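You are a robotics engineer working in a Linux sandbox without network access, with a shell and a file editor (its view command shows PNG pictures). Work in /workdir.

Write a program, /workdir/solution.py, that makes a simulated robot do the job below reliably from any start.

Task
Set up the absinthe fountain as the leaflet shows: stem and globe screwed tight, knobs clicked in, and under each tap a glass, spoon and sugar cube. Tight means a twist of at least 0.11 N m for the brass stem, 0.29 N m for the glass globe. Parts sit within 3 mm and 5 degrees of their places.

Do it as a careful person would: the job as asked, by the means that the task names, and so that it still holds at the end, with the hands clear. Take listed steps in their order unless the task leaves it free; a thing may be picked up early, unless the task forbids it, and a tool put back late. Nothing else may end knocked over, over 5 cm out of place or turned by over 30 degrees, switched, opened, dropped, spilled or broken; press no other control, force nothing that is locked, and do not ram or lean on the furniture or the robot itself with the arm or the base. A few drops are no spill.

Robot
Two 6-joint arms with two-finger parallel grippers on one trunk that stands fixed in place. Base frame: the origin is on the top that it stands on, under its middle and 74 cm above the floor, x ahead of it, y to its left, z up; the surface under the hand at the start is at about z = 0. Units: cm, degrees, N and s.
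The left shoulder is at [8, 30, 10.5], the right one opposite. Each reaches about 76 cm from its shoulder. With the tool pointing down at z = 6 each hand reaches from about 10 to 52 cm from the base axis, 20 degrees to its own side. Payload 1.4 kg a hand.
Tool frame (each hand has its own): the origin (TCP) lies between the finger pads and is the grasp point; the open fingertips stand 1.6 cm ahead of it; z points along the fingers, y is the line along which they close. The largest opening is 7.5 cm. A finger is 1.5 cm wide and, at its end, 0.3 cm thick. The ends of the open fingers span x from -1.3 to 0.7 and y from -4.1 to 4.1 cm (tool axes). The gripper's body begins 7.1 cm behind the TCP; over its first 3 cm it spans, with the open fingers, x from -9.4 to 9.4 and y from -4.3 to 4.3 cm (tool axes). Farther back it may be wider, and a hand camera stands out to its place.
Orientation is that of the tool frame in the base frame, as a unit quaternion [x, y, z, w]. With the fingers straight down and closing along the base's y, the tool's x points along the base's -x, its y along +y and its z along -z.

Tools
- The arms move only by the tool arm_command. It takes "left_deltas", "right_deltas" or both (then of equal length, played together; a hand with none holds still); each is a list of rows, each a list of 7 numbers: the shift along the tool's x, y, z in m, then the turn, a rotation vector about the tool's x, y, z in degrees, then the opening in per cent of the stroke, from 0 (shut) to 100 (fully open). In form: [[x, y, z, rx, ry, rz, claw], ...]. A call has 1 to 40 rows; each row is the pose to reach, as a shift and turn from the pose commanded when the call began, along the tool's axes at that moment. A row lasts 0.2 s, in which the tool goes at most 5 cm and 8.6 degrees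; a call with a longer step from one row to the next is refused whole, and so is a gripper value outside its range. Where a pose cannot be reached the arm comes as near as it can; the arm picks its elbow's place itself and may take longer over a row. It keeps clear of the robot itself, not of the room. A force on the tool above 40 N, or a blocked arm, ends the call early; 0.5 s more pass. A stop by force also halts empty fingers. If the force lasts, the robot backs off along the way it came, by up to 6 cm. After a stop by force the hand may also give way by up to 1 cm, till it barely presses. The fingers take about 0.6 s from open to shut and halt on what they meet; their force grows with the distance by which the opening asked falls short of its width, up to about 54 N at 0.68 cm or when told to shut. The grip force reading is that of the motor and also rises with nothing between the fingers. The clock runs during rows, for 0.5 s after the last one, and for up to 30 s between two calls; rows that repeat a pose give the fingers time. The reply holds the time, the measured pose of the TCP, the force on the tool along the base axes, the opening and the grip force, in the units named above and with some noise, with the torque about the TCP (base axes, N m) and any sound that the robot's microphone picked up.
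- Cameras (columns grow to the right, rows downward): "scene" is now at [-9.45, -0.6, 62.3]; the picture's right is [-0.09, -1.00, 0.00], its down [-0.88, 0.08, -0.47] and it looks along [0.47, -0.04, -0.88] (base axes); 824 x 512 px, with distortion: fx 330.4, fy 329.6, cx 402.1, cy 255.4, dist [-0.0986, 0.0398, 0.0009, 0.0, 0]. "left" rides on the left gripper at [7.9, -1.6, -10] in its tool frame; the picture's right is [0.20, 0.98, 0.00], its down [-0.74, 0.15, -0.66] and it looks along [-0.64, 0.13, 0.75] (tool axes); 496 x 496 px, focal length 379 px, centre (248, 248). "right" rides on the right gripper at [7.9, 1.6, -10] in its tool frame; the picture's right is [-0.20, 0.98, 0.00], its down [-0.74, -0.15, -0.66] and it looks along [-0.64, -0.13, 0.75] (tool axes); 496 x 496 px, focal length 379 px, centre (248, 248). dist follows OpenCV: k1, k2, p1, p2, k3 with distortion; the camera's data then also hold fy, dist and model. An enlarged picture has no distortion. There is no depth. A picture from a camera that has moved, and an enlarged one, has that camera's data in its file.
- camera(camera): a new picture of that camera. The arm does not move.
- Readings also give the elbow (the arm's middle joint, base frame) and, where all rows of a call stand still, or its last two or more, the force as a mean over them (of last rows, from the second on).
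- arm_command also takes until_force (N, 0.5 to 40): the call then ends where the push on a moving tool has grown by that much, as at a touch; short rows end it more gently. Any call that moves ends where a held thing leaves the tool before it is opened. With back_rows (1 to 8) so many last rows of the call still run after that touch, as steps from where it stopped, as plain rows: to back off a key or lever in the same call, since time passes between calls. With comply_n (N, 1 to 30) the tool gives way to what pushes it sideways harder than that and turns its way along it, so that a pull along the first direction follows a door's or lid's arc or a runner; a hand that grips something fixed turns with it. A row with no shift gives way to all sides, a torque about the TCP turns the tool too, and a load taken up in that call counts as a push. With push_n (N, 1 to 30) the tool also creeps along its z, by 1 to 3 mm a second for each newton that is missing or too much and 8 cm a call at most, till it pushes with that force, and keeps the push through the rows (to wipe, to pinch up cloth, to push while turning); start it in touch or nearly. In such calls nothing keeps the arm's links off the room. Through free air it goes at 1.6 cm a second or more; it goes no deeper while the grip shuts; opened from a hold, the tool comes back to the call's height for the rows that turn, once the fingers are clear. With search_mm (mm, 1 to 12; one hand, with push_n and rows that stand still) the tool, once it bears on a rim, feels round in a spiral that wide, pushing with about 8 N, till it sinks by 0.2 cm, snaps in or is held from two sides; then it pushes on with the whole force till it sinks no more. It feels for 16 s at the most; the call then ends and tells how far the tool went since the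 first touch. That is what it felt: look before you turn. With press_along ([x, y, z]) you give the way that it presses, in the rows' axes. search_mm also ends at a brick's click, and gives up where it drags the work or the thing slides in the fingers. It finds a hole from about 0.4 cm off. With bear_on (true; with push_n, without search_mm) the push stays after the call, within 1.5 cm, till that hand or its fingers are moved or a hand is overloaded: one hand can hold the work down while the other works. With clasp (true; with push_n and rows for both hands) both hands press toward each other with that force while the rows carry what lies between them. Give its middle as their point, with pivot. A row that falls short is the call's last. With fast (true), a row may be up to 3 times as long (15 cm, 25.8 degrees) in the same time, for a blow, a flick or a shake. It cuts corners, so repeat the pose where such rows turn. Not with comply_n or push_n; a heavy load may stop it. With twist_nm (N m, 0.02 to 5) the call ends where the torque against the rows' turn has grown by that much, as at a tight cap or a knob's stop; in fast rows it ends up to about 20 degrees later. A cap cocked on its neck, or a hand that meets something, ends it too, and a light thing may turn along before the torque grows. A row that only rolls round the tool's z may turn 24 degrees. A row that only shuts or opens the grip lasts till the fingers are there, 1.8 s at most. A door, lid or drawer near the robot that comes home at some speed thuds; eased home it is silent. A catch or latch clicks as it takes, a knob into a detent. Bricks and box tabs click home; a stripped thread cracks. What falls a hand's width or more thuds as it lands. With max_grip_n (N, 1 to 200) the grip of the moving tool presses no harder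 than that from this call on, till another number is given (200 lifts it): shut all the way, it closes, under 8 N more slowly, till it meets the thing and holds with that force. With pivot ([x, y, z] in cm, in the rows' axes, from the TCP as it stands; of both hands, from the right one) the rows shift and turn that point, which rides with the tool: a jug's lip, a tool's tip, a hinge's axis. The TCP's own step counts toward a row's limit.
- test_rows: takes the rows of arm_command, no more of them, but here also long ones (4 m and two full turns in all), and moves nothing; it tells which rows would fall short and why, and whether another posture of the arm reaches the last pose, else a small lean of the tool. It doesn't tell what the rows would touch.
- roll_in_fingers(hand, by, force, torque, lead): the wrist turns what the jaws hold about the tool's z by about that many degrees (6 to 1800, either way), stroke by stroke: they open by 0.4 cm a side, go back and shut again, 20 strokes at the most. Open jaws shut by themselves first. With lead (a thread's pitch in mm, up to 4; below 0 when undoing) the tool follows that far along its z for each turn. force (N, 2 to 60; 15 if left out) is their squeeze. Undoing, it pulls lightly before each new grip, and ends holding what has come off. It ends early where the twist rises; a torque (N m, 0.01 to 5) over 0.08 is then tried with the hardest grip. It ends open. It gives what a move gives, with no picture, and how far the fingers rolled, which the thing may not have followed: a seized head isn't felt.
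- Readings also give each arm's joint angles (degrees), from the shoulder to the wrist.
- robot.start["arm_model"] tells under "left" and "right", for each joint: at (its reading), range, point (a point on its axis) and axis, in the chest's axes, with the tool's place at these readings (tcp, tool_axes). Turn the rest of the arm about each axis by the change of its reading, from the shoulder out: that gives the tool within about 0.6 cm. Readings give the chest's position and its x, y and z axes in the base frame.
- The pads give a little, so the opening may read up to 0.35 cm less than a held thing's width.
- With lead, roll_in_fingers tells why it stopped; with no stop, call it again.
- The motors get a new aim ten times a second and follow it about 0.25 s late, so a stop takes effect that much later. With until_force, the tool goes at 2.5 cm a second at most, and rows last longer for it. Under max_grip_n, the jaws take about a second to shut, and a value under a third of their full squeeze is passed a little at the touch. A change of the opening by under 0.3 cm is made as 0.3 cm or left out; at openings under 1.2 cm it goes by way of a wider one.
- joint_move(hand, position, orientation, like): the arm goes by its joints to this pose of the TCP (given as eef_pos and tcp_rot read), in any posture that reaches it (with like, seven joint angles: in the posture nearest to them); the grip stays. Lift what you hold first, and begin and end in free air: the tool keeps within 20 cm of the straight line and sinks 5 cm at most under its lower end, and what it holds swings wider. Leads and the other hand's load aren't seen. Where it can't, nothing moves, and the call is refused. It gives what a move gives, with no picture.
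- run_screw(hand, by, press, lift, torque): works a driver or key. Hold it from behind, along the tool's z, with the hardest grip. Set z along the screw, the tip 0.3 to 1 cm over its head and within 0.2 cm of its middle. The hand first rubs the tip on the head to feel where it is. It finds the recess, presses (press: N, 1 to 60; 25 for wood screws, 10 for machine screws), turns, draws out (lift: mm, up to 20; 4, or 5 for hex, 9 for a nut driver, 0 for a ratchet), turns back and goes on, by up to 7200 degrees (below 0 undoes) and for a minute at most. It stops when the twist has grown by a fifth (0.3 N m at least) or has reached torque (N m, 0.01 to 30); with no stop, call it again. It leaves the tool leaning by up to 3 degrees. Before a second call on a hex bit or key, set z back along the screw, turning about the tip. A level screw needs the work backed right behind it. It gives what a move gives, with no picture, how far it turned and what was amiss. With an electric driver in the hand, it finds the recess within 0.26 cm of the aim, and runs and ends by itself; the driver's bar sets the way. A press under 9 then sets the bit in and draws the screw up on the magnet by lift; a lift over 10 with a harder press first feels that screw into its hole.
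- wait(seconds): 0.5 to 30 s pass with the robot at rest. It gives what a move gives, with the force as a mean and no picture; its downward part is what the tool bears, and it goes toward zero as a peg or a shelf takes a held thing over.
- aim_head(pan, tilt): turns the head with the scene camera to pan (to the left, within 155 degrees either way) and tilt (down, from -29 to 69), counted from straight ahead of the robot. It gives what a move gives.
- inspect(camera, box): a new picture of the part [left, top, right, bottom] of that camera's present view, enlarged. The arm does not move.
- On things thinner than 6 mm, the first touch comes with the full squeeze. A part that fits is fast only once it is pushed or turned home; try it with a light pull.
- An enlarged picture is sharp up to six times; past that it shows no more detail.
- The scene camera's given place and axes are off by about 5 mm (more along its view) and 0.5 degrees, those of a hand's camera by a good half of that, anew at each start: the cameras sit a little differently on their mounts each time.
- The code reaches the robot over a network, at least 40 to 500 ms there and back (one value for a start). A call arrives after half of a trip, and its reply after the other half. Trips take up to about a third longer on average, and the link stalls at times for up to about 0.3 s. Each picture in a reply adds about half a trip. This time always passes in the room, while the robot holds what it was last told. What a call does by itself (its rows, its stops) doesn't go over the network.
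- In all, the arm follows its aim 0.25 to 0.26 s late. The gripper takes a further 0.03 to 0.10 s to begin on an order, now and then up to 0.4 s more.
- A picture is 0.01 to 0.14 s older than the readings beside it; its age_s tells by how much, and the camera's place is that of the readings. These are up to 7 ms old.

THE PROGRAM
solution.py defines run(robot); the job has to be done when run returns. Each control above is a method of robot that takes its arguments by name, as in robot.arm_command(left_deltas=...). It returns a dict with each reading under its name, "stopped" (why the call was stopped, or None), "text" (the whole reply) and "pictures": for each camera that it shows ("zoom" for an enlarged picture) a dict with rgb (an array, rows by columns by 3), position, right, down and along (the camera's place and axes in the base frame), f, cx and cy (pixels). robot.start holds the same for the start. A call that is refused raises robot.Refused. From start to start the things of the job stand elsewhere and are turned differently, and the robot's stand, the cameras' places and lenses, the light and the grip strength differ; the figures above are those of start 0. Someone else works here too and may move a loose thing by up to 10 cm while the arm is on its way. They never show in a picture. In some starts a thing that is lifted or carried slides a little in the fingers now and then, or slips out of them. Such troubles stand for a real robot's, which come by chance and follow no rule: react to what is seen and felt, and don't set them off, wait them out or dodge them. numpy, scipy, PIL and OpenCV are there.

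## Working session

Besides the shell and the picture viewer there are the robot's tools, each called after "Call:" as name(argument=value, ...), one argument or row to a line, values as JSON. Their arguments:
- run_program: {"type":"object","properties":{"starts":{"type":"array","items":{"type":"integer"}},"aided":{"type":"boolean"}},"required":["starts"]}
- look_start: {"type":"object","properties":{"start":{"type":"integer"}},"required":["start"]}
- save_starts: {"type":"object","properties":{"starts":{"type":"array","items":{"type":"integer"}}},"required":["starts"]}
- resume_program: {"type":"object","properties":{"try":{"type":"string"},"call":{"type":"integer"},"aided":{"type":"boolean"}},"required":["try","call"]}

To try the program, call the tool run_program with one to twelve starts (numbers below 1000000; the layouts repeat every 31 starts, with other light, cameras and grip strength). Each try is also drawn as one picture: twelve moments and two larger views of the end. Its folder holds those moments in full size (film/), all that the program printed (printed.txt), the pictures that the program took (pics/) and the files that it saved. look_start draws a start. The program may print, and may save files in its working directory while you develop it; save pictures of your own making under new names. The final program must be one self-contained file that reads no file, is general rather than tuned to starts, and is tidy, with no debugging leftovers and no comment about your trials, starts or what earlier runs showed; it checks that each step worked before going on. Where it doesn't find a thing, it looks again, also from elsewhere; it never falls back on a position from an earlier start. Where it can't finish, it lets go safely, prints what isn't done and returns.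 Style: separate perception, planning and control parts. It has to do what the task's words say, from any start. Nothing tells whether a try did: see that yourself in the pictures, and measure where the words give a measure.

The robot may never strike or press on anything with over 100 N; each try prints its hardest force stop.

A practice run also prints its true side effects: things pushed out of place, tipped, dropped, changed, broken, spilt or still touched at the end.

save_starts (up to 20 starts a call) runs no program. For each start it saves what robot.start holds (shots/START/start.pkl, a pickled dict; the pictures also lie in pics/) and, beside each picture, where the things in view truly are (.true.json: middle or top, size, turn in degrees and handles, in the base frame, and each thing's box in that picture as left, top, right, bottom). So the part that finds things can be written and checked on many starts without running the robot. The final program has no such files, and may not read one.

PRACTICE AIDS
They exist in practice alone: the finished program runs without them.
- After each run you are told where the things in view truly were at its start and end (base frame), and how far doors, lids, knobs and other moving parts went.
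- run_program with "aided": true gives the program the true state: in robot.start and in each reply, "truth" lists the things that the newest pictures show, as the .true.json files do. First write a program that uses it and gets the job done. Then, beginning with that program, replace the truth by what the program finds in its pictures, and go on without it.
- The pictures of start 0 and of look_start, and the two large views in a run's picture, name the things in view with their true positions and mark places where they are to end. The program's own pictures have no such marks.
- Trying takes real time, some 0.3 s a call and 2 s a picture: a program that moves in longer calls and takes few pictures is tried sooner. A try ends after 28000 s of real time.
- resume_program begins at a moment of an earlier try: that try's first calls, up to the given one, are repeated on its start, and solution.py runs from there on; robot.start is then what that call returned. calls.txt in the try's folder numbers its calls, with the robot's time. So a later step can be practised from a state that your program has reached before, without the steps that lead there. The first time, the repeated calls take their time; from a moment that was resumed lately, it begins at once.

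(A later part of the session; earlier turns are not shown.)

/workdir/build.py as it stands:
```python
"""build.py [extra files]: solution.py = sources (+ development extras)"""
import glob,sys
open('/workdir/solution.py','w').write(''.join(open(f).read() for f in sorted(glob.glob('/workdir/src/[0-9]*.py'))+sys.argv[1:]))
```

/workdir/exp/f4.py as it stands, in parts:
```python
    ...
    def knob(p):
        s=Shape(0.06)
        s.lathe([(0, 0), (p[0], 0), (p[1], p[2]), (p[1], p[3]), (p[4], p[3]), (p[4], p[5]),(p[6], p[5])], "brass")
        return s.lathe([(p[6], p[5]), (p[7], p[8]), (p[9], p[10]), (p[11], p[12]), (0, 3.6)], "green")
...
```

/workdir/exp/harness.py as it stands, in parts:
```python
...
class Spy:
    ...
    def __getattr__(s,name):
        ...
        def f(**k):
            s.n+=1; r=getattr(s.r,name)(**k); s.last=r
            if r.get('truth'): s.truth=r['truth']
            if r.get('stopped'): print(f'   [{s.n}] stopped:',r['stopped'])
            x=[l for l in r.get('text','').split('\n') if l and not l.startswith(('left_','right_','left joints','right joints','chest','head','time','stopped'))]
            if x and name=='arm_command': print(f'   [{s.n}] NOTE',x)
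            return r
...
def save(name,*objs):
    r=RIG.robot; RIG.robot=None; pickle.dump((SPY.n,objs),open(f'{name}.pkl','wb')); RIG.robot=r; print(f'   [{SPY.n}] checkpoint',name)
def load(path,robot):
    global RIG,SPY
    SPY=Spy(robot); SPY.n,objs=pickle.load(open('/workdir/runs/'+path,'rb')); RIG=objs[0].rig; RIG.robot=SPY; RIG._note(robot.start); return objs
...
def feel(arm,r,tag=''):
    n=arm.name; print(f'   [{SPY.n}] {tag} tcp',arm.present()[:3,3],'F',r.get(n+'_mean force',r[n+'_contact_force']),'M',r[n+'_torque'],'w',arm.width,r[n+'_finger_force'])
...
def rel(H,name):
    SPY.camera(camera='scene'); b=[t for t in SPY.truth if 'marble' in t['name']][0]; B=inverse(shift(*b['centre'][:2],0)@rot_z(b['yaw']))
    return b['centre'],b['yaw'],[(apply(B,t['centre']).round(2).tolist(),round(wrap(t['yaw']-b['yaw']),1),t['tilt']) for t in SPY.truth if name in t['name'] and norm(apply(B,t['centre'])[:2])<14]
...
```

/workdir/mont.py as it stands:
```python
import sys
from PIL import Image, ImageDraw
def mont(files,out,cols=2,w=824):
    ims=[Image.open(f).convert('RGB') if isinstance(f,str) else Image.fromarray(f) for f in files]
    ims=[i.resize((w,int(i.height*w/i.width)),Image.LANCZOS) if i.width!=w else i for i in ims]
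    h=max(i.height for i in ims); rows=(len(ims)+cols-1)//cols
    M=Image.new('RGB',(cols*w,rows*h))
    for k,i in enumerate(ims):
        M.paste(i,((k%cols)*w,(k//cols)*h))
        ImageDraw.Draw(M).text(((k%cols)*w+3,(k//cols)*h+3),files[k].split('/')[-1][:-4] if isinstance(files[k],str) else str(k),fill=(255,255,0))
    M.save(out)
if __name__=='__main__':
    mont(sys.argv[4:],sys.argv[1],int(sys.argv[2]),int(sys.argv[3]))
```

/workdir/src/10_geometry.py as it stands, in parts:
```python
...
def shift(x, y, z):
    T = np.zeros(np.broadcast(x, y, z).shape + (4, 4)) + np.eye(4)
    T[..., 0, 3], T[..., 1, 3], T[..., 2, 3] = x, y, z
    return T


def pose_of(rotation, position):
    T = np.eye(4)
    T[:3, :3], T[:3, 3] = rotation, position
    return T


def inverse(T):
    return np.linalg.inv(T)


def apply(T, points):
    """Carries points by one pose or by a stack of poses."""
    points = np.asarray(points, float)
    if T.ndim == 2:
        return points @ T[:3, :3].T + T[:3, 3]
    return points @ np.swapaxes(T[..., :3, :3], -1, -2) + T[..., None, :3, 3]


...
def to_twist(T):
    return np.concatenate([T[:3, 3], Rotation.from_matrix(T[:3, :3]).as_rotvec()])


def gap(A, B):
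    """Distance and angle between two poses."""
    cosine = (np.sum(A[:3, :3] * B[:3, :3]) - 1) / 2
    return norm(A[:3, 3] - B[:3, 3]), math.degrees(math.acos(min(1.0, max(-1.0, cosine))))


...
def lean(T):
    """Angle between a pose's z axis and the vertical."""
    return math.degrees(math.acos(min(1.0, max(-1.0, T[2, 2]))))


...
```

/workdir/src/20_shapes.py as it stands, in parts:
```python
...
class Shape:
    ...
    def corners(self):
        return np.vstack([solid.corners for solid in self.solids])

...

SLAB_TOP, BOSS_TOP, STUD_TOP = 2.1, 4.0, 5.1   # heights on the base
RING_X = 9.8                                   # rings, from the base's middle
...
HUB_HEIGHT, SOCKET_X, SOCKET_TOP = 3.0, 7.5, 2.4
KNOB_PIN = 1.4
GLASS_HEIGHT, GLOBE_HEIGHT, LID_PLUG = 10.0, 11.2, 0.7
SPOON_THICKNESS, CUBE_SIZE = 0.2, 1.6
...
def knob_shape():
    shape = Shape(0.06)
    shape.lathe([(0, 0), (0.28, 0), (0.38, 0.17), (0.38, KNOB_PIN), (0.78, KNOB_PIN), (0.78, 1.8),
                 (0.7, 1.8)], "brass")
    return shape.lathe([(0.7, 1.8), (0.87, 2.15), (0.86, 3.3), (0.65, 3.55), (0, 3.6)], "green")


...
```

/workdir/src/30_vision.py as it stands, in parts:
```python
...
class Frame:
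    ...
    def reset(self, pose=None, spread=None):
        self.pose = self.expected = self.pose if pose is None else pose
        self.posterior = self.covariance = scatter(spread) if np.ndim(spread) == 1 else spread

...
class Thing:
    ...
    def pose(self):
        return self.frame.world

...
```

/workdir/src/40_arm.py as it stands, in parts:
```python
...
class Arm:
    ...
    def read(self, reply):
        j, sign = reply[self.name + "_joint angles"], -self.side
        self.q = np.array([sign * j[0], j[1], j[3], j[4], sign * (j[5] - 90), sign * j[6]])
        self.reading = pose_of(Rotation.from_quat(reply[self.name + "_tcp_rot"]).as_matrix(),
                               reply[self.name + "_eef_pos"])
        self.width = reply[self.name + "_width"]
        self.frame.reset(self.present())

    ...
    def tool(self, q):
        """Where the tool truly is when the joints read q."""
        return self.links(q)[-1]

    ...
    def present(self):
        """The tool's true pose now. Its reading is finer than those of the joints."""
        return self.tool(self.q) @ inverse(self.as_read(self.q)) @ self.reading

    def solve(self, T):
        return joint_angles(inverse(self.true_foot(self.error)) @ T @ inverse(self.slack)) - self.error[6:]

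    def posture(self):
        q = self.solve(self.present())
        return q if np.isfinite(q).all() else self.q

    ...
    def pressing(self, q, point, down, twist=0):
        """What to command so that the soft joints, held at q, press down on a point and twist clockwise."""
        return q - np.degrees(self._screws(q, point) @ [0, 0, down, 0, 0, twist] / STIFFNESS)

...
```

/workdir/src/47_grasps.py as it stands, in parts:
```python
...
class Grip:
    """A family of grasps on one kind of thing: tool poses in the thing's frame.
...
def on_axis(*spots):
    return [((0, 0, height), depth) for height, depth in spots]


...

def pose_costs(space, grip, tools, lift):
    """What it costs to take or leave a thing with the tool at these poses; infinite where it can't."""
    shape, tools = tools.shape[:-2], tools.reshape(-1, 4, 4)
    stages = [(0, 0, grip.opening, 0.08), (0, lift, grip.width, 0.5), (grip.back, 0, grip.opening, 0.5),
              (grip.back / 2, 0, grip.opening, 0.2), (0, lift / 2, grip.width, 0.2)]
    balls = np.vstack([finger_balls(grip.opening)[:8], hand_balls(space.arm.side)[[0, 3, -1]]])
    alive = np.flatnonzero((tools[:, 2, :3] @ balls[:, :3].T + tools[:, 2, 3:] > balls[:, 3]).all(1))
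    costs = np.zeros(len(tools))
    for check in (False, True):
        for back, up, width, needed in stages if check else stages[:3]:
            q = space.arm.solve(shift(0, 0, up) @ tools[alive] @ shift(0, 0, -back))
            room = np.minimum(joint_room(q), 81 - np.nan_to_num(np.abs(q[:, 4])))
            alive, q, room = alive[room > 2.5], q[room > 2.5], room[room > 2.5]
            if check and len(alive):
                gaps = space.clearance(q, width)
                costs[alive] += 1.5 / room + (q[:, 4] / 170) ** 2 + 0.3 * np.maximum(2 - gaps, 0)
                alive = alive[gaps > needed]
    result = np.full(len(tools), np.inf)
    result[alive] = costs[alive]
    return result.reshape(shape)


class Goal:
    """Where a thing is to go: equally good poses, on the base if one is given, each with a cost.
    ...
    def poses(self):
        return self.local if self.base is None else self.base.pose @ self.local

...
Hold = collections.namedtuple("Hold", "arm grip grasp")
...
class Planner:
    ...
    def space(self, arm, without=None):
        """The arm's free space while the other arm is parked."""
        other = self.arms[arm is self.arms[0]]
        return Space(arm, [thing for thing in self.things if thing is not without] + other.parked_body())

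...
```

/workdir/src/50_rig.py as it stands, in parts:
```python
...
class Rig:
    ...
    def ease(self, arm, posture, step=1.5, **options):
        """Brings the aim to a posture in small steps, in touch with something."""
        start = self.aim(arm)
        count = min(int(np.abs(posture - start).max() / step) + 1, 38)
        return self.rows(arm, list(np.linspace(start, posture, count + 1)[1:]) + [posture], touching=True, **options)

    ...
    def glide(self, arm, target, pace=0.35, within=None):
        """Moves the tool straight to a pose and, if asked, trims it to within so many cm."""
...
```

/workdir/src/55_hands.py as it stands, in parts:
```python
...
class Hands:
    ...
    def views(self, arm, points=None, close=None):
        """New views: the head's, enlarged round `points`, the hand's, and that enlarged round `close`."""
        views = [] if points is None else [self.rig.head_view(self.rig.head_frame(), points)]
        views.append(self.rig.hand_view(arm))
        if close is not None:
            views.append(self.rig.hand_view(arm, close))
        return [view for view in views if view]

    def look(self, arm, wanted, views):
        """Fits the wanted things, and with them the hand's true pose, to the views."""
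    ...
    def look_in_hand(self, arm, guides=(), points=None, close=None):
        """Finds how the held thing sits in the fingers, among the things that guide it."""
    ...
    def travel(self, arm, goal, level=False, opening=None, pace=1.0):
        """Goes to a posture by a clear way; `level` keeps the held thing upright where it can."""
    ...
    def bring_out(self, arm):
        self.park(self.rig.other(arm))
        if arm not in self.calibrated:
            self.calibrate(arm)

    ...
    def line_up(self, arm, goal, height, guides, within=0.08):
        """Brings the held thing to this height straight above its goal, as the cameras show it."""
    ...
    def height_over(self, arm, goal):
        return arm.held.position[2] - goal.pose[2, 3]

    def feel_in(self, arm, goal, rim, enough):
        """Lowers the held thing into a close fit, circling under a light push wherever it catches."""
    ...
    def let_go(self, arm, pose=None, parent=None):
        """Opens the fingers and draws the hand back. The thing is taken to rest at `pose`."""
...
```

Call:
resume_program(
  try="027_start3",
  call=369,
  aided=true,
)

```text
start 3: the program ran to its end; ended at 711 s after 66 calls; force stops 0; side effects: fountain knob1 is still touched; picture: runs/028_start3/film.png
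truly, at the start (base frame, cm): marble base middle [32.7, -6.1, 2.6], turned -89.0 degrees; brass crossarm middle [34.8, -46.6, 1.5], turned 7.0 degrees; brass lid middle [36.7, 31.8, 1.9], turned 31.0 degrees; absinthe glass middle [25.1, 15.1, 5.0], turned 17.0 degrees; slotted spoon middle [42.9, -18.2, 1.7], turned 5.0 degrees; sugar cube middle [44.8, -0.2, 1.2], turned -83.0 degrees; absinthe glass middle [25.8, 34.2, 5.0], turned 7.0 degrees; slotted spoon middle [48.7, -17.7, 1.7], turned 5.0 degrees; sugar cube middle [45.8, -4.5, 1.2], turned -73.0 degrees; brass stem middle [22.6, -20.9, 1.5], turned 87.0 degrees; green tap knob middle [15.5, -10.3, 0.9], turned -121.0 degrees; green tap knob middle [26.3, -35.9, 0.9], turned -55.0 degrees; glass globe middle [45.7, 15.4, 5.6], turned 15.0 degrees; small wooden block middle [40.5, -31.5, 1.0], turned 0.0 degrees; spoon rest middle [45.7, -16.6, 0.8], turned -85.0 degrees; pick block middle [33.5, 51.0, 1.3], turned 0.0 degrees
truly, at the end (base frame, cm): marble base middle [32.5, -6.0, 2.6], turned -90.0 degrees; brass crossarm middle [32.5, -6.1, 17.7], turned 91.0 degrees; brass lid middle [36.7, 31.8, 1.9], turned 31.0 degrees; absinthe glass middle [32.6, 3.8, 7.1], turned 9.0 degrees; slotted spoon middle [30.2, 3.6, 12.3], turned -91.0 degrees; sugar cube middle [32.4, -16.3, 13.2], turned 179.0 degrees; absinthe glass middle [32.5, -15.8, 7.1], turned -43.0 degrees; slotted spoon middle [30.0, -16.2, 12.3], turned -90.0 degrees; sugar cube middle [32.6, 3.7, 13.2], turned -91.0 degrees; brass stem middle [32.5, -6.0, 12.2], turned -140.0 degrees; green tap knob middle [15.5, -10.3, 0.9], turned -121.0 degrees; green tap knob middle [32.5, 1.5, 20.9], turned -144.0 degrees; glass globe middle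 [45.7, 15.4, 5.6], turned 15.0 degrees; sugar dish middle [45.3, -2.3, 0.4], turned -78.0 degrees; spoon rest middle [45.7, -16.6, 0.8], turned -85.0 degrees; fountain leaflet middle [63.9, -7.4, 13.3], turned -92.0 degrees
{'name': 'absinthe glass', 'centre': [32.6, 3.8, 7.1], 'size': [5.8, 5.8, 10.0], 'foot_top_z': [2.1, 12.2]}
{'name': 'slotted spoon', 'centre': [30.2, 3.6, 12.3], 'size': [3.6, 13.1, 0.2], 'foot_top_z': [12.2, 12.4]}
{'name': 'sugar cube', 'centre': [32.4, -16.3, 13.2], 'size': [1.6, 1.6, 1.6], 'foot_top_z': [12.4, 14.0]}
{'name': 'absinthe glass', 'centre': [32.5, -15.8, 7.1], 'size': [5.8, 5.8, 10.0], 'foot_top_z': [2.1, 12.2]}
{'name': 'slotted spoon', 'centre': [30.0, -16.2, 12.3], 'size': [3.6, 13.1, 0.2], 'foot_top_z': [12.2, 12.4]}
{'name': 'sugar cube', 'centre': [32.6, 3.7, 13.2], 'size': [1.6, 1.6, 1.6], 'foot_top_z': [12.4, 14.0]}
{'name': 'brass stem', 'centre': [32.5, -6.0, 12.2], 'size': [3.2, 3.2, 16.3], 'foot_top_z': [4.0, 20.3]}
([32.5, -6.0, 2.6], -90.0, [([0.1, 0.0, 22.2], -180.0, 1)]) [ 0.02  0.01 22.26]
   [395] checkpoint a
True 0.040953304776031985 402 ([32.5, -6.0, 2.6], -90.0, [([0.0, 0.0, 17.8], -179.0, 2)])
([32.5, -6.0, 2.6], -90.0, [([0.1, 0.0, 17.7], -179.0, 0)])
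   [407] checkpoint b
([32.5, -6.0, 2.6], -90.0, [([-7.5, 0.0, 20.9], -54.0, 4)]) [-7.53 -0.06 20.89]
   [435] checkpoint c
```

```bash
cd /workdir && sed -i 's/SLAB_TOP, BOSS_TOP, STUD_TOP = 2.1, 4.0, 5.1 /SLAB_TOP, BOSS_TOP, STUD_TOP = 2.12, 4.0, 5.1/; s/LID_PLUG = 10.0, 11.2/LID_PLUG = 10.05, 11.2/' src/20_shapes.py && cat > exp/e13.py <<'EOF'
def main(robot):
    H,arm,g,th,kn=load('028_start3/c.pkl',robot); rig=H.rig
    print(arm.name,lean(arm.present()),arm.posture(),lean(kn.pose))
    H.look_in_hand(arm,[H.base,th],kn.corners(),kn.corners()); print(lean(kn.pose),rel(H,'knob'))
    H.line_up(arm,g,1.8,[H.base,th]); print(lean(kn.pose),rel(H,'knob'))
    print(H.feel_in(arm,g,1.4,.7),H.height_over(arm,g),SPY.n,rel(H,'knob'),rel(H,'crossarm')[2])
    for f in(2,4,6,9,12,15,18,21,24):
        q=arm.solve(shift(0,0,H.height_over(arm,g)*0+.3)@g.pose@inverse(kn.frame.pose))
        r=rig.ease(arm,arm.pressing(q,kn.position,f),step=.7); feel(arm,r,f); print('   ',H.height_over(arm,g),rel(H,'knob')[2],rel(H,'crossarm')[2],[k for k in r if not k.startswith(('left','right'))])
    H.let_go(arm,g.pose,H.base.frame); print(rel(H,'knob')[2],rel(H,'crossarm')[2]); save('a',H,th)
EOF
python build.py exp/harness.py exp/e13.py
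```

```text
(no output)
```

Call:
resume_program(
  try="028_start3",
  call=435,
  aided=true,
)

```text
start 3: the program ran to its end; ended at 755 s after 37 calls; force stops 0; side effects: fountain knob1 is still touched; picture: runs/029_start3/film.png
truly, at the start (base frame, cm): marble base middle [32.7, -6.1, 2.6], turned -89.0 degrees; brass crossarm middle [34.8, -46.6, 1.5], turned 7.0 degrees; brass lid middle [36.7, 31.8, 1.9], turned 31.0 degrees; absinthe glass middle [25.1, 15.1, 5.0], turned 17.0 degrees; slotted spoon middle [42.9, -18.2, 1.7], turned 5.0 degrees; sugar cube middle [44.8, -0.2, 1.2], turned -83.0 degrees; absinthe glass middle [25.8, 34.2, 5.0], turned 7.0 degrees; slotted spoon middle [48.7, -17.7, 1.7], turned 5.0 degrees; sugar cube middle [45.8, -4.5, 1.2], turned -73.0 degrees; brass stem middle [22.6, -20.9, 1.5], turned 87.0 degrees; green tap knob middle [15.5, -10.3, 0.9], turned -121.0 degrees; green tap knob middle [26.3, -35.9, 0.9], turned -55.0 degrees; glass globe middle [45.7, 15.4, 5.6], turned 15.0 degrees; small wooden block middle [40.5, -31.5, 1.0], turned 0.0 degrees; spoon rest middle [45.7, -16.6, 0.8], turned -85.0 degrees; pick block middle [33.5, 51.0, 1.3], turned 0.0 degrees
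truly, at the end (base frame, cm): marble base middle [32.5, -6.0, 2.6], turned -90.0 degrees; brass crossarm middle [32.5, -6.1, 17.7], turned 91.0 degrees; brass lid middle [36.7, 31.8, 1.9], turned 31.0 degrees; absinthe glass middle [32.6, 3.8, 7.1], turned 9.0 degrees; slotted spoon middle [30.2, 3.6, 12.3], turned -91.0 degrees; sugar cube middle [32.4, -16.3, 13.2], turned 179.0 degrees; absinthe glass middle [32.5, -15.8, 7.1], turned -43.0 degrees; slotted spoon middle [30.0, -16.2, 12.3], turned -90.0 degrees; sugar cube middle [32.6, 3.7, 13.2], turned -91.0 degrees; brass stem middle [32.5, -6.0, 12.2], turned -140.0 degrees; green tap knob middle [15.5, -10.3, 0.9], turned -121.0 degrees; green tap knob middle [33.1, 2.0, 20.6], turned -143.0 degrees; glass globe middle [45.7, 15.4, 5.6], turned 15.0 degrees; sugar dish middle [45.3, -2.3, 0.4], turned -78.0 degrees; spoon rest middle [45.7, -16.6, 0.8], turned -85.0 degrees; fountain leaflet middle [63.9, -7.4, 13.3], turned -92.0 degrees
right 120.73796804011198 [ 48.81 -13.6  112.73  17.94  -4.28   6.18] 0.13320202352028027
0.9796692529009481 ([32.5, -6.0, 2.6], -90.0, [([-7.5, 0.0, 20.9], -54.0, 4)])
0.5863115946556422 ([32.5, -6.0, 2.6], -90.0, [([-7.4, 0.1, 20.9], -53.0, 3)])
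False 1.06221955017606 454 ([32.5, -6.0, 2.6], -90.0, [([-7.5, -0.1, 20.2], -53.0, 4)]) [([0.0, 0.0, 17.8], -177.0, 2)]
   [457] 2 tcp [32.16  0.93 21.22] F [0.3, -1.3, 4.7] M [-0.05, 0.03, 0.0] w 1.65 52.3
    1.063149028491015 [([-7.6, 0.4, 20.2], -53.0, 2)] [([0.0, 0.0, 17.8], -179.0, 2)] ['stopped', 'text', 'time_s', 'chest position', 'chest axes', 'head pan, tilt', 'truth', 'pictures']
   [460] 4 tcp [32.14  0.91 21.14] F [-1.1, -0.5, 5.1] M [0.01, -0.03, 0.01] w 1.65 51.9
    0.9804039354908518 [([-7.6, 0.4, 20.2], -53.0, 2)] [([0.0, 0.0, 17.8], -179.0, 2)] ['stopped', 'text', 'time_s', 'chest position', 'chest axes', 'head pan, tilt', 'truth', 'pictures']
   [463] 6 tcp [32.12  0.9  21.06] F [-1.4, -1.0, 6.8] M [-0.02, -0.01, -0.05] w 1.65 52.3
    0.9012559562136779 [([-7.7, 0.4, 20.2], -53.0, 2)] [([0.0, 0.0, 17.8], -179.0, 2)] ['stopped', 'text', 'time_s', 'chest position', 'chest axes', 'head pan, tilt', 'truth', 'pictures']
   [466] 9 tcp [32.02  0.9  20.91] F [-0.5, -1.2, 10.2] M [-0.02, 0.03, 0.0] w 1.65 51.8
    0.7401077433758942 [([-7.7, 0.4, 20.2], -53.0, 2)] [([0.0, 0.0, 17.8], -179.0, 2)] ['stopped', 'text', 'time_s', 'chest position', 'chest axes', 'head pan, tilt', 'truth', 'pictures']
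   [469] 12 tcp [32.01  0.78 20.75] F [-0.9, -0.6, 14.2] M [-0.03, 0.01, -0.01] w 1.65 51.9
    0.5791195411889198 [([-7.7, 0.4, 20.2], -53.0, 2)] [([0.0, 0.0, 17.8], -179.0, 2)] ['stopped', 'text', 'time_s', 'chest position', 'chest axes', 'head pan, tilt', 'truth', 'pictures']
   [472] stopped: stopped in row 6 (right hand): the arm was blocked; the commanded pose is now the measured one
   [472] NOTE ['stops so far: 1']
  at run 1837
  at main 1853
  at ease 1415
  at rows 1405
FAILED Setback('the right arm was stopped: stopped in row 6 (right hand): the arm was blocked; the commanded pose is now the measured one')
   [472] checkpoint crash
```

```bash
cd /workdir && cat runs/029_start3/printed.txt | cut -c1-220 | head -20
```

```text
right 120.73796804011198 [ 48.81 -13.6  112.73  17.94  -4.28   6.18] 0.13320202352028027
0.9796692529009481 ([32.5, -6.0, 2.6], -90.0, [([-7.5, 0.0, 20.9], -54.0, 4)])
0.5863115946556422 ([32.5, -6.0, 2.6], -90.0, [([-7.4, 0.1, 20.9], -53.0, 3)])
False 1.06221955017606 454 ([32.5, -6.0, 2.6], -90.0, [([-7.5, -0.1, 20.2], -53.0, 4)]) [([0.0, 0.0, 17.8], -177.0, 2)]
   [457] 2 tcp [32.16  0.93 21.22] F [0.3, -1.3, 4.7] M [-0.05, 0.03, 0.0] w 1.65 52.3
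    1.063149028491015 [([-7.6, 0.4, 20.2], -53.0, 2)] [([0.0, 0.0, 17.8], -179.0, 2)] ['stopped', 'text', 'time_s', 'chest position', 'chest axes', 'head pan, tilt', 'truth', 'pictures']
   [460] 4 tcp [32.14  0.91 21.14] F [-1.1, -0.5, 5.1] M [0.01, -0.03, 0.01] w 1.65 51.9
    0.9804039354908518 [([-7.6, 0.4, 20.2], -53.0, 2)] [([0.0, 0.0, 17.8], -179.0, 2)] ['stopped', 'text', 'time_s', 'chest position', 'chest axes', 'head pan, tilt', 'truth', 'pictures']
   [463] 6 tcp [32.12  0.9  21.06] F [-1.4, -1.0, 6.8] M [-0.02, -0.01, -0.05] w 1.65 52.3
    0.9012559562136779 [([-7.7, 0.4, 20.2], -53.0, 2)] [([0.0, 0.0, 17.8], -179.0, 2)] ['stopped', 'text', 'time_s', 'chest position', 'chest axes', 'head pan, tilt', 'truth', 'pictures']
   [466] 9 tcp [32.02  0.9  20.91] F [-0.5, -1.2, 10.2] M [-0.02, 0.03, 0.0] w 1.65 51.8
    0.7401077433758942 [([-7.7, 0.4, 20.2], -53.0, 2)] [([0.0, 0.0, 17.8], -179.0, 2)] ['stopped', 'text', 'time_s', 'chest position', 'chest axes', 'head pan, tilt', 'truth', 'pictures']
   [469] 12 tcp [32.01  0.78 20.75] F [-0.9, -0.6, 14.2] M [-0.03, 0.01, -0.01] w 1.65 51.9
    0.5791195411889198 [([-7.7, 0.4, 20.2], -53.0, 2)] [([0.0, 0.0, 17.8], -179.0, 2)] ['stopped', 'text', 'time_s', 'chest position', 'chest axes', 'head pan, tilt', 'truth', 'pictures']
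   [472] stopped: stopped in row 6 (right hand): the arm was blocked; the commanded pose is now the measured one
   [472] NOTE ['stops so far: 1']
  at run 1837
  at main 1853
  at ease 1415
  at rows 1405
```

```bash
cd /workdir && ls runs/029_start3/pics/*.png; grep tool runs/029_start3/fits.txt | cut -c1-200; cd runs/029_start3/; python /workdir/mont.py /workdir/pics/m0.png 3 620 $(ls pics/*zoom.png pics/*right.png | head -6)
```

```text
runs/029_start3/pics/488_scene.png
runs/029_start3/pics/489_zoom.png
runs/029_start3/pics/490_right.png
runs/029_start3/pics/491_zoom.png
runs/029_start3/pics/492_scene.png
runs/029_start3/pics/493_zoom.png
runs/029_start3/pics/494_right.png
runs/029_start3/pics/498_zoom.png
runs/029_start3/pics/499_right.png
runs/029_start3/pics/500_scene.png
runs/029_start3/pics/508_scene.png
runs/029_start3/pics/509_scene.png
runs/029_start3/pics/511_scene.png
runs/029_start3/pics/512_scene.png
runs/029_start3/pics/514_scene.png
runs/029_start3/pics/515_scene.png
runs/029_start3/pics/517_scene.png
runs/029_start3/pics/518_scene.png
runs/029_start3/pics/520_scene.png
runs/029_start3/pics/521_scene.png
runs/029_start3/pics/523_scene.png
runs/029_start3/pics/524_scene.png
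   [438] fit 1.1s base 0.89/0.00/0.00 moved 0.00,0.0; crossarm 0.63/0.74/0.79 moved 0.01,0.0; knob 0.73/0.79/0.81 moved 0.08,0.8; tool [ 0.03  0.05 -0.05  0.11  0.25  0.02]
   [441] fit 0.6s base 0.89/0.00 moved 0.00,0.0; crossarm 0.61/0.74 moved 0.00,0.0; knob 0.76/0.79 moved 0.09,0.1; tool [ 0.03  0.06 -0.07  0.02  0.12 -0.09]
   [446] fit 0.8s base 0.89/0.00 moved 0.00,0.0; crossarm 0.62/0.74 moved 0.01,0.0; knob 0.74/0.78 moved 0.11,0.4; tool [ 0.02 -0.06 -0.09  0.09  0.04  0.  ]
```

View /workdir/pics/m0.png

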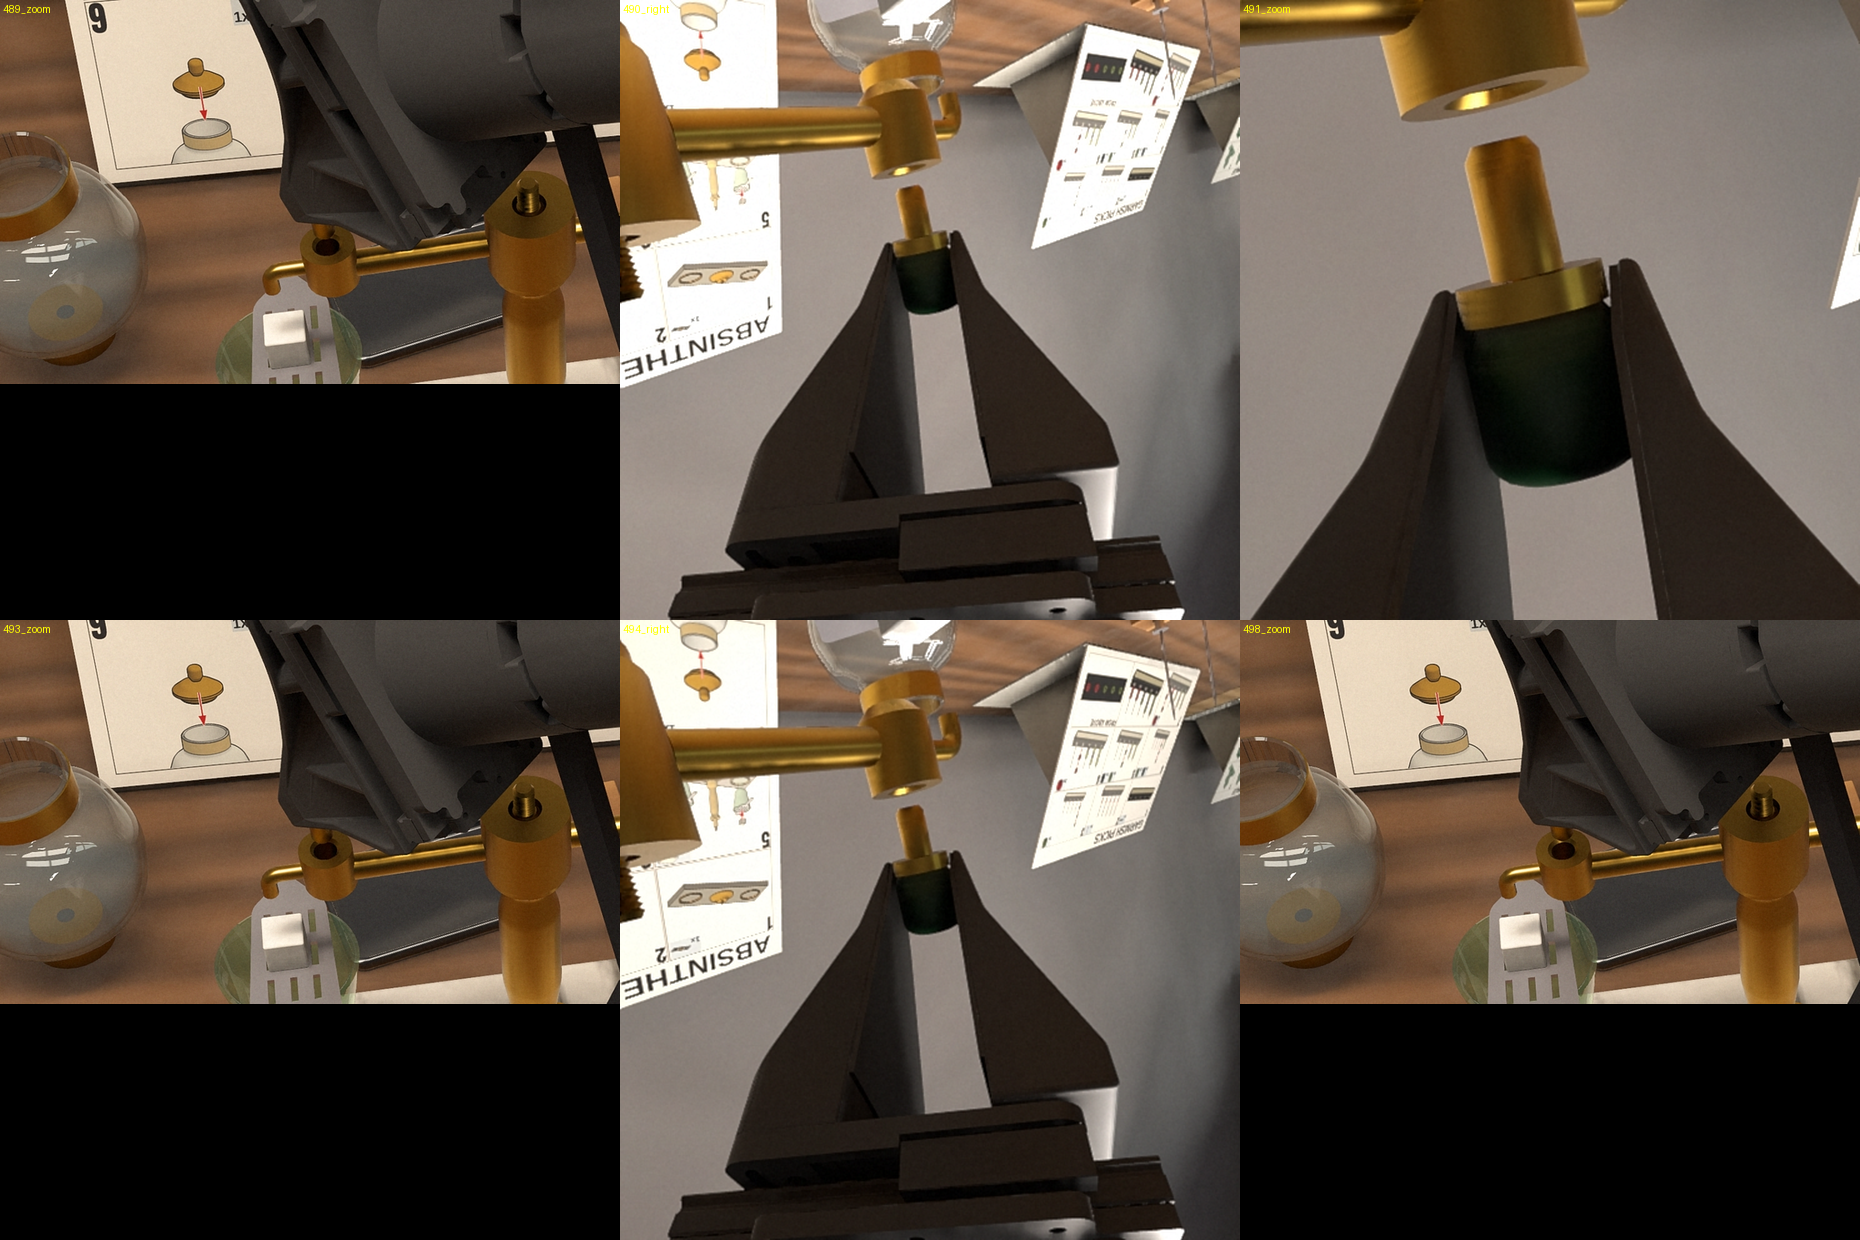

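```bash
cd /workdir && cat > exp/e13.py <<'EOF'
def main(robot):
    H,arm,g,th,kn=load('028_start3/c.pkl',robot); rig=H.rig
    print(to_twist(th.frame.pose)*[1,1,1,57.3,57.3,57.3])
    g=Goal(inverse(th.frame.expected)@g.local[0],th,g.lift); print(g.local[0][:3,3])
    g=Goal(pose_of(g.local[0][:3,:3],[np.sign(g.local[0][0,3])*SOCKET_X,0,SOCKET_TOP-KNOB_PIN]),th,g.lift)
    th.frame.reset(spread=(.03,.03,.03,.3,.3,2))
    H.line_up(arm,g,1.7,[H.base,th],.05); print(lean(kn.pose),rel(H,'knob'),rel(H,'crossarm')[2],to_twist(th.frame.pose)*[1,1,1,57.3,57.3,57.3],apply(inverse(H.base.pose),kn.middle))
    save('a',H,arm,g,th,kn)
    for h in(1.3,1.0,.7,.4,.1):
        rig.glide(arm,shift(0,0,h)@g.pose@inverse(kn.frame.pose),.15); feel(arm,SPY.last,h); print('   ',H.height_over(arm,g),rel(H,'knob')[2],rel(H,'crossarm')[2])
    save('b',H,arm,g,th,kn)
    for f in(3,6,9,12,14,16,18):
        q=arm.solve(shift(0,0,0)@g.pose@inverse(kn.frame.pose))
        r=rig.ease(arm,arm.pressing(q,kn.position,f),step=.7); feel(arm,r,f); print('   ',H.height_over(arm,g),gap(arm.tool(arm.aim),arm.present()),rel(H,'knob')[2],rel(H,'crossarm')[2])
    H.let_go(arm,g.pose,H.base.frame); print(rel(H,'knob')[2],rel(H,'crossarm')[2]); save('a',H,th)
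EOF
python build.py exp/harness.py exp/e13.py
```

```text
(no output)
```

Call:
resume_program(
  try="028_start3",
  call=435,
  aided=true,
)

```text
start 3: the program ran to its end; ended at 742 s after 49 calls; force stops 0; side effects: fountain knob1 is still touched; picture: runs/030_start3/film.png
truly, at the start (base frame, cm): marble base middle [32.7, -6.1, 2.6], turned -89.0 degrees; brass crossarm middle [34.8, -46.6, 1.5], turned 7.0 degrees; brass lid middle [36.7, 31.8, 1.9], turned 31.0 degrees; absinthe glass middle [25.1, 15.1, 5.0], turned 17.0 degrees; slotted spoon middle [42.9, -18.2, 1.7], turned 5.0 degrees; sugar cube middle [44.8, -0.2, 1.2], turned -83.0 degrees; absinthe glass middle [25.8, 34.2, 5.0], turned 7.0 degrees; slotted spoon middle [48.7, -17.7, 1.7], turned 5.0 degrees; sugar cube middle [45.8, -4.5, 1.2], turned -73.0 degrees; brass stem middle [22.6, -20.9, 1.5], turned 87.0 degrees; green tap knob middle [15.5, -10.3, 0.9], turned -121.0 degrees; green tap knob middle [26.3, -35.9, 0.9], turned -55.0 degrees; glass globe middle [45.7, 15.4, 5.6], turned 15.0 degrees; small wooden block middle [40.5, -31.5, 1.0], turned 0.0 degrees; spoon rest middle [45.7, -16.6, 0.8], turned -85.0 degrees; pick block middle [33.5, 51.0, 1.3], turned 0.0 degrees
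truly, at the end (base frame, cm): marble base middle [32.5, -6.0, 2.6], turned -90.0 degrees; brass crossarm middle [32.5, -6.0, 17.8], turned 90.0 degrees; brass lid middle [36.7, 31.8, 1.9], turned 31.0 degrees; absinthe glass middle [32.6, 3.8, 7.1], turned 9.0 degrees; slotted spoon middle [30.2, 3.6, 12.3], turned -91.0 degrees; sugar cube middle [32.4, -16.3, 13.2], turned 179.0 degrees; absinthe glass middle [32.5, -15.8, 7.1], turned -43.0 degrees; slotted spoon middle [30.0, -16.2, 12.3], turned -90.0 degrees; sugar cube middle [32.6, 3.7, 13.2], turned -91.0 degrees; brass stem middle [32.5, -6.0, 12.2], turned -140.0 degrees; green tap knob middle [15.5, -10.3, 0.9], turned -121.0 degrees; green tap knob middle [32.5, 1.6, 19.0], turned -143.0 degrees; glass globe middle [45.7, 15.4, 5.6], turned 15.0 degrees; sugar dish middle [45.3, -2.3, 0.4], turned -78.0 degrees; spoon rest middle [45.7, -16.6, 0.8], turned -85.0 degrees; fountain leaflet middle [63.9, -7.4, 13.3], turned -92.0 degrees
0.8, 1.1] M [-0.02, 0.04, 0.03] w 1.65 51.7
    1.199201771128184 [([-7.5, -0.1, 20.2], -53.0, 3)] [([0.1, 0.0, 17.7], -179.0, 0)]
   [457] 0.7 tcp [31.71  0.76 20.79] F [-0.2, 0.3, 1.3] M [-0.05, 0.01, 0.01] w 1.65 52.1
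    0.6204868017811123 [([-7.5, -0.1, 19.6], -53.0, 3)] [([0.1, 0.0, 17.7], -179.0, 0)]
   [460] 0.4 tcp [31.68  0.78 20.63] F [0.7, -1.1, 0.9] M [0.02, 0.04, 0.02] w 1.65 52.3
    0.46034169311243645 [([-7.4, -0.1, 19.4], -53.0, 3)] [([0.1, 0.0, 17.7], -179.0, 0)]
   [463] 0.1 tcp [31.73  0.76 20.44] F [-0.4, 0.3, 0.0] M [-0.04, 0.03, 0.01] w 1.65 52.3
    0.2724439704995021 [([-7.5, -0.1, 19.3], -53.0, 3)] [([0.1, -0.1, 17.7], -180.0, 0)]
   [465] checkpoint b
   [466] 3 tcp [31.71  0.79 20.01] F [-0.1, -0.8, 2.4] M [0.02, -0.04, -0.01] w 1.65 51.6
    -0.16029280320042005 (np.float64(2.400782009110822), 4.871300398778018) [([-7.5, -0.1, 18.9], -53.0, 3)] [([0.0, 0.0, 17.8], -180.0, 2)]
   [469] 6 tcp [31.66  0.76 19.87] F [-1.6, -1.2, 4.5] M [0.03, -0.1, -0.01] w 1.65 52.0
    -0.30730000480626884 (np.float64(4.731872906688211), 9.856880022849264) [([-7.5, -0.1, 18.9], -53.0, 3)] [([0.0, 0.0, 17.8], -180.0, 2)]
   [472] 9 tcp [31.56  0.79 19.77] F [0.4, 0.2, 8.1] M [0.04, -0.11, 0.03] w 1.65 52.3
    -0.40983481728957827 (np.float64(7.047287285170049), 14.515726029908542) [([-7.5, -0.1, 18.9], -53.0, 3)] [([0.0, 0.0, 17.8], -179.0, 2)]
   [475] 12 tcp [31.51  0.68 19.56] F [-0.5, -0.8, 10.6] M [0.06, -0.12, -0.02] w 1.65 52.6
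    -0.6279682250547971 (np.float64(9.167603980060994), 18.680888623747368) [([-7.5, -0.1, 18.9], -52.0, 3)] [([0.0, 0.0, 17.8], -179.0, 2)]
   [478] 14 tcp [31.43  0.71 19.48] F [-1.1, 0.1, 13.3] M [-0.04, -0.1, 0.0] w 1.65 51.7
    -0.7091324799844152 (np.float64(10.57312162023781), 22.03180121795114) [([-7.5, -0.1, 18.9], -53.0, 3)] [([0.0, 0.0, 17.8], -179.0, 2)]
   [481] 16 tcp [31.42  0.72 19.18] F [-0.7, 1.1, 15.1] M [-0.02, -0.17, 0.0] w 1.65 51.9
    -1.0178990117011608 (np.float64(11.839467755359163), 25.092674009402298) [([-7.5, -0.1, 18.9], -52.0, 3)] [([0.0, 0.0, 17.8], -179.0, 2)]
   [484] stopped: stopped in row 5 (right hand): the arm was blocked (hand on something outside); the commanded pose is now the measured one
   [484] NOTE ['stops so far: 1']
  at run 1837
  at main 1858
  at ease 1415
  at rows 1405
FAILED Setback('the right arm was stopped: stopped in row 5 (right hand): the arm was blocked (hand on something outside); the commanded pose is now the measured one')
   [484] checkpoint crash
```

```bash
cd /workdir && cat > exp/e14.py <<'EOF'
def main(robot):
    H,arm,g,th,kn=load('030_start3/b.pkl',robot); rig=H.rig
    keys=set(robot.start)
    for f in(2,4,6,8,10,13,16,0):
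        q=arm.solve(shift(0,0,0)@g.pose@inverse(kn.frame.pose))
        r=rig.ease(arm,arm.pressing(q,kn.position,f),step=.7); feel(arm,r,f); print(set(r)-keys,rel(H,'knob')[2],rel(H,'crossarm')[2])
        if f==2: print(r['text'])
        if f in(4,8,16):
            rig.ease(arm,arm.pressing(q,kn.position,0)); arm.aim=None; rig.glide(arm,shift(0,0,.8)@arm.present(),.15); print('pull',rel(H,'knob')[2],rel(H,'crossarm')[2]); rig.glide(arm,arm.tool(q),.15)
EOF
python build.py exp/harness.py exp/e14.py
```

```text
(no output)
```

Call:
resume_program(
  try="030_start3",
  call=465,
  aided=true,
)

```text
start 3: the program ran to its end; ended at 762 s after 39 calls; force stops 0; side effects: fountain knob1 is still touched; picture: runs/031_start3/film.png
truly, at the start (base frame, cm): marble base middle [32.7, -6.1, 2.6], turned -89.0 degrees; brass crossarm middle [34.8, -46.6, 1.5], turned 7.0 degrees; brass lid middle [36.7, 31.8, 1.9], turned 31.0 degrees; absinthe glass middle [25.1, 15.1, 5.0], turned 17.0 degrees; slotted spoon middle [42.9, -18.2, 1.7], turned 5.0 degrees; sugar cube middle [44.8, -0.2, 1.2], turned -83.0 degrees; absinthe glass middle [25.8, 34.2, 5.0], turned 7.0 degrees; slotted spoon middle [48.7, -17.7, 1.7], turned 5.0 degrees; sugar cube middle [45.8, -4.5, 1.2], turned -73.0 degrees; brass stem middle [22.6, -20.9, 1.5], turned 87.0 degrees; green tap knob middle [15.5, -10.3, 0.9], turned -121.0 degrees; green tap knob middle [26.3, -35.9, 0.9], turned -55.0 degrees; glass globe middle [45.7, 15.4, 5.6], turned 15.0 degrees; small wooden block middle [40.5, -31.5, 1.0], turned 0.0 degrees; spoon rest middle [45.7, -16.6, 0.8], turned -85.0 degrees; pick block middle [33.5, 51.0, 1.3], turned 0.0 degrees
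truly, at the end (base frame, cm): marble base middle [32.5, -6.0, 2.6], turned -90.0 degrees; brass crossarm middle [32.5, -6.0, 17.7], turned 90.0 degrees; brass lid middle [36.7, 31.8, 1.9], turned 31.0 degrees; absinthe glass middle [32.6, 3.8, 7.1], turned 9.0 degrees; slotted spoon middle [30.2, 3.6, 12.3], turned -91.0 degrees; sugar cube middle [32.4, -16.3, 13.2], turned 179.0 degrees; absinthe glass middle [32.5, -15.8, 7.1], turned -43.0 degrees; slotted spoon middle [30.0, -16.2, 12.3], turned -90.0 degrees; sugar cube middle [32.6, 3.7, 13.2], turned -91.0 degrees; brass stem middle [32.5, -6.0, 12.2], turned -140.0 degrees; green tap knob middle [15.5, -10.3, 0.9], turned -121.0 degrees; green tap knob middle [32.5, 1.5, 19.0], turned -143.0 degrees; glass globe middle [45.7, 15.4, 5.6], turned 15.0 degrees; sugar dish middle [45.3, -2.3, 0.4], turned -78.0 degrees; spoon rest middle [45.7, -16.6, 0.8], turned -85.0 degrees; fountain leaflet middle [63.9, -7.4, 13.3], turned -92.0 degrees
([-7.5, 0.0, 18.9], -53.0, 3)] [([0.0, 0.0, 17.8], -180.0, 2)]
time_s: 730.6
left_eef_pos: [31.05, 30.53, 70.74]
left_tcp_rot: [-0.002, 0.325, 0.001, 0.946]
left_contact_force: [-0.1, -0.4, 0.1]
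left_torque: [0.01, -0.02, 0.02]
left_width: 2.71
left_finger_force: 0.0
left_joint angles: [-2.1, -24.0, 0.0, 75.8, -14.0, 89.0, 1.6]
left_elbow: [-2.7, 29.71, 34.61]
right_eef_pos: [30.98, 1.55, 21.38]
right_tcp_rot: [-0.337, 0.783, 0.265, 0.45]
right_contact_force: [-0.4, 0.5, 2.0]
right_torque: [0.02, -0.01, 0.03]
right_width: 1.65
right_finger_force: 52.3
right_joint angles: [49.5, -14.0, 0.0, 117.6, 13.5, 86.2, 5.3]
right_elbow: [3.2, -33.3, 36.09]
right joints allow a turn about the tool's z of: [110.0, -120.0]
chest position: [0.0, 0.01, 10.5]
chest axes: [[1.0, 0.0, 0.0], [0.0, 1.0, 0.0], [0.0, 0.0, 1.0]]
head pan, tilt: [-9.7, 55.1]
   [469] 4 tcp [31.68  0.81 19.95] F [-0.6, -0.5, 2.4] M [0.01, -0.01, -0.04] w 1.65 51.7
{"right joints allow a turn about the tool's z of"} [([-7.5, 0.0, 18.9], -53.0, 3)] [([0.0, 0.0, 17.8], -180.0, 2)]
pull [([-7.4, -0.1, 19.3], -53.0, 4)] [([0.1, 0.0, 17.7], -179.0, 1)]
   [477] 6 tcp [31.58  0.73 19.89] F [0.2, 1.0, 6.4] M [-0.06, -0.05, -0.02] w 1.65 52.1
{"right joints allow a turn about the tool's z of"} [([-7.5, -0.2, 18.9], -53.0, 3)] [([0.0, 0.0, 17.8], -179.0, 2)]
   [480] 8 tcp [31.53  0.7  19.82] F [-0.4, -0.1, 7.2] M [-0.02, -0.12, -0.04] w 1.65 52.5
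{"right joints allow a turn about the tool's z of"} [([-7.5, -0.2, 18.9], -53.0, 3)] [([0.0, 0.0, 17.8], -179.0, 2)]
pull [([-7.4, -0.2, 19.4], -53.0, 3)] [([0.1, 0.0, 17.7], -178.0, 1)]
   [488] 10 tcp [31.43  0.71 19.71] F [-0.1, 0.0, 11.1] M [-0.03, -0.08, 0.0] w 1.65 51.9
{"right joints allow a turn about the tool's z of"} [([-7.5, -0.2, 18.9], -53.0, 3)] [([0.0, 0.0, 17.8], -178.0, 2)]
   [491] 13 tcp [31.33  0.66 19.53] F [-0.5, -0.3, 10.3] M [0.04, -0.11, 0.0] w 1.65 51.9
{"right joints allow a turn about the tool's z of"} [([-7.5, -0.2, 18.9], -52.0, 3)] [([0.0, 0.0, 17.8], -178.0, 2)]
   [494] 16 tcp [31.31  0.68 19.28] F [-1.5, 0.8, 14.8] M [0.05, -0.17, -0.04] w 1.65 51.7
{"right joints allow a turn about the tool's z of"} [([-7.5, -0.2, 18.9], -52.0, 3)] [([0.0, 0.0, 17.8], -178.0, 2)]
pull [([-7.5, 0.0, 19.6], -53.0, 3)] [([0.1, 0.0, 17.7], -180.0, 0)]
   [502] 0 tcp [31.77  0.78 20.2 ] F [1.4, 1.1, 1.2] M [-0.06, 0.02, 0.01] w 1.65 51.5
{"right joints allow a turn about the tool's z of"} [([-7.5, 0.0, 19.0], -53.0, 3)] [([0.0, 0.0, 17.7], -180.0, 1)]
```

```bash
cd /workdir && cut -c1-200 runs/031_start3/printed.txt | head -28
```

```text
   [466] 2 tcp [31.67  0.87 20.05] F [-0.4, 0.5, 2.0] M [0.02, -0.01, 0.03] w 1.65 52.3
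{"right joints allow a turn about the tool's z of"} [([-7.5, 0.0, 18.9], -53.0, 3)] [([0.0, 0.0, 17.8], -180.0, 2)]
time_s: 730.6
left_eef_pos: [31.05, 30.53, 70.74]
left_tcp_rot: [-0.002, 0.325, 0.001, 0.946]
left_contact_force: [-0.1, -0.4, 0.1]
left_torque: [0.01, -0.02, 0.02]
left_width: 2.71
left_finger_force: 0.0
left_joint angles: [-2.1, -24.0, 0.0, 75.8, -14.0, 89.0, 1.6]
left_elbow: [-2.7, 29.71, 34.61]
right_eef_pos: [30.98, 1.55, 21.38]
right_tcp_rot: [-0.337, 0.783, 0.265, 0.45]
right_contact_force: [-0.4, 0.5, 2.0]
right_torque: [0.02, -0.01, 0.03]
right_width: 1.65
right_finger_force: 52.3
right_joint angles: [49.5, -14.0, 0.0, 117.6, 13.5, 86.2, 5.3]
right_elbow: [3.2, -33.3, 36.09]
right joints allow a turn about the tool's z of: [110.0, -120.0]
chest position: [0.0, 0.01, 10.5]
chest axes: [[1.0, 0.0, 0.0], [0.0, 1.0, 0.0], [0.0, 0.0, 1.0]]
head pan, tilt: [-9.7, 55.1]
   [469] 4 tcp [31.68  0.81 19.95] F [-0.6, -0.5, 2.4] M [0.01, -0.01, -0.04] w 1.65 51.7
{"right joints allow a turn about the tool's z of"} [([-7.5, 0.0, 18.9], -53.0, 3)] [([0.0, 0.0, 17.8], -180.0, 2)]
pull [([-7.4, -0.1, 19.3], -53.0, 4)] [([0.1, 0.0, 17.7], -179.0, 1)]
   [477] 6 tcp [31.58  0.73 19.89] F [0.2, 1.0, 6.4] M [-0.06, -0.05, -0.02] w 1.65 52.1
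{"right joints allow a turn about the tool's z of"} [([-7.5, -0.2, 18.9], -53.0, 3)] [([0.0, 0.0, 17.8], -179.0, 2)]
```

```bash
cd /workdir && python - <<'EOF'
s=open('src/47_grasps.py').read()
s=s.replace('''

def pose_costs(''','''HOVER = 0.5
PUSH = Grip("knob", 0, 30, on_axis((KNOB_HEIGHT + HOVER, 1.6)), range(-28, 44, 4), 0, spare=0, back=2.5)


def pose_costs(''')
s+='''
    def push(self, knob):
        """The hold, with shut fingers over a knob, in which a push strains the wrist least, or None."""
        best = np.inf, None
        for arm in self.arms:
            grasps = PUSH.poses.reshape(-1, 4, 4)
            costs = pose_costs(self.space(arm), PUSH, knob.pose @ grasps, 0.5)
            q = arm.solve(knob.pose @ grasps)
            costs += np.nan_to_num(np.abs(arm.pressing(q, knob.position, 10) - q).max(1))
            if costs.min() < best[0]:
                best = costs.min(), Hold(arm, PUSH, grasps[costs.argmin()])
        return best[1]
'''
open('src/47_grasps.py','w').write(s)
s=open('src/20_shapes.py').read()
s=s.replace("KNOB_PIN = 1.4","KNOB_PIN, KNOB_HEIGHT = 1.4, 3.6").replace("(0.65, 3.55), (0, 3.6)]","(0.65, 3.55), (0, KNOB_HEIGHT)]")
open('src/20_shapes.py','w').write(s)
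s=open('exp/harness.py').read()
s=s.replace("'left joints','right joints',","'left joints','right joints','stops so',")
open('exp/harness.py','w').write(s)
EOF
cat > exp/e14.py <<'EOF'
def main(robot):
    H,arm,g,th,kn=load('030_start3/b.pkl',robot); rig=H.rig
    H.let_go(arm,g.pose,th.frame); print(rel(H,'knob')[2],rel(H,'crossarm')[2])
    hold=H.planner.push(kn); arm=hold.arm; print(arm.name,lean(hold.grasp),arm.solve(kn.pose@hold.grasp))
    H.bring_out(arm); H.travel(arm,arm.solve(kn.pose@hold.grasp@shift(0,0,-2.5)),opening=0)
    H.look(arm,[H.base,th,kn],H.views(arm,kn.corners())); print(kn.frame.pose[:3,3])
    rig.glide(arm,kn.pose@hold.grasp,.25,.1); H.views(arm,kn.corners(),kn.corners()); save('a',H,arm,th,kn,hold)
    q=arm.solve(shift(0,0,-HOVER)@kn.pose@hold.grasp); rig.glide(arm,arm.tool(q),.15)
    for f in(4,8,12,15,18,21,24,27,30,33,36):
        r=rig.ease(arm,arm.pressing(q,kn.position,f),step=.5); feel(arm,r,f); print('    ',gap(arm.tool(arm.aim),arm.present()),rel(H,'knob')[2],rel(H,'crossarm')[2])
    H.views(arm,kn.corners(),kn.corners())
    rig.ease(arm,q); arm.aim=None; rig.glide(arm,shift(0,0,2)@arm.present()); print(rel(H,'knob')[2],rel(H,'crossarm')[2]); H.views(arm,kn.corners(),kn.corners()); save('b',H,th)
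EOF
python build.py exp/harness.py exp/e14.py
```

```text
(no output)
```

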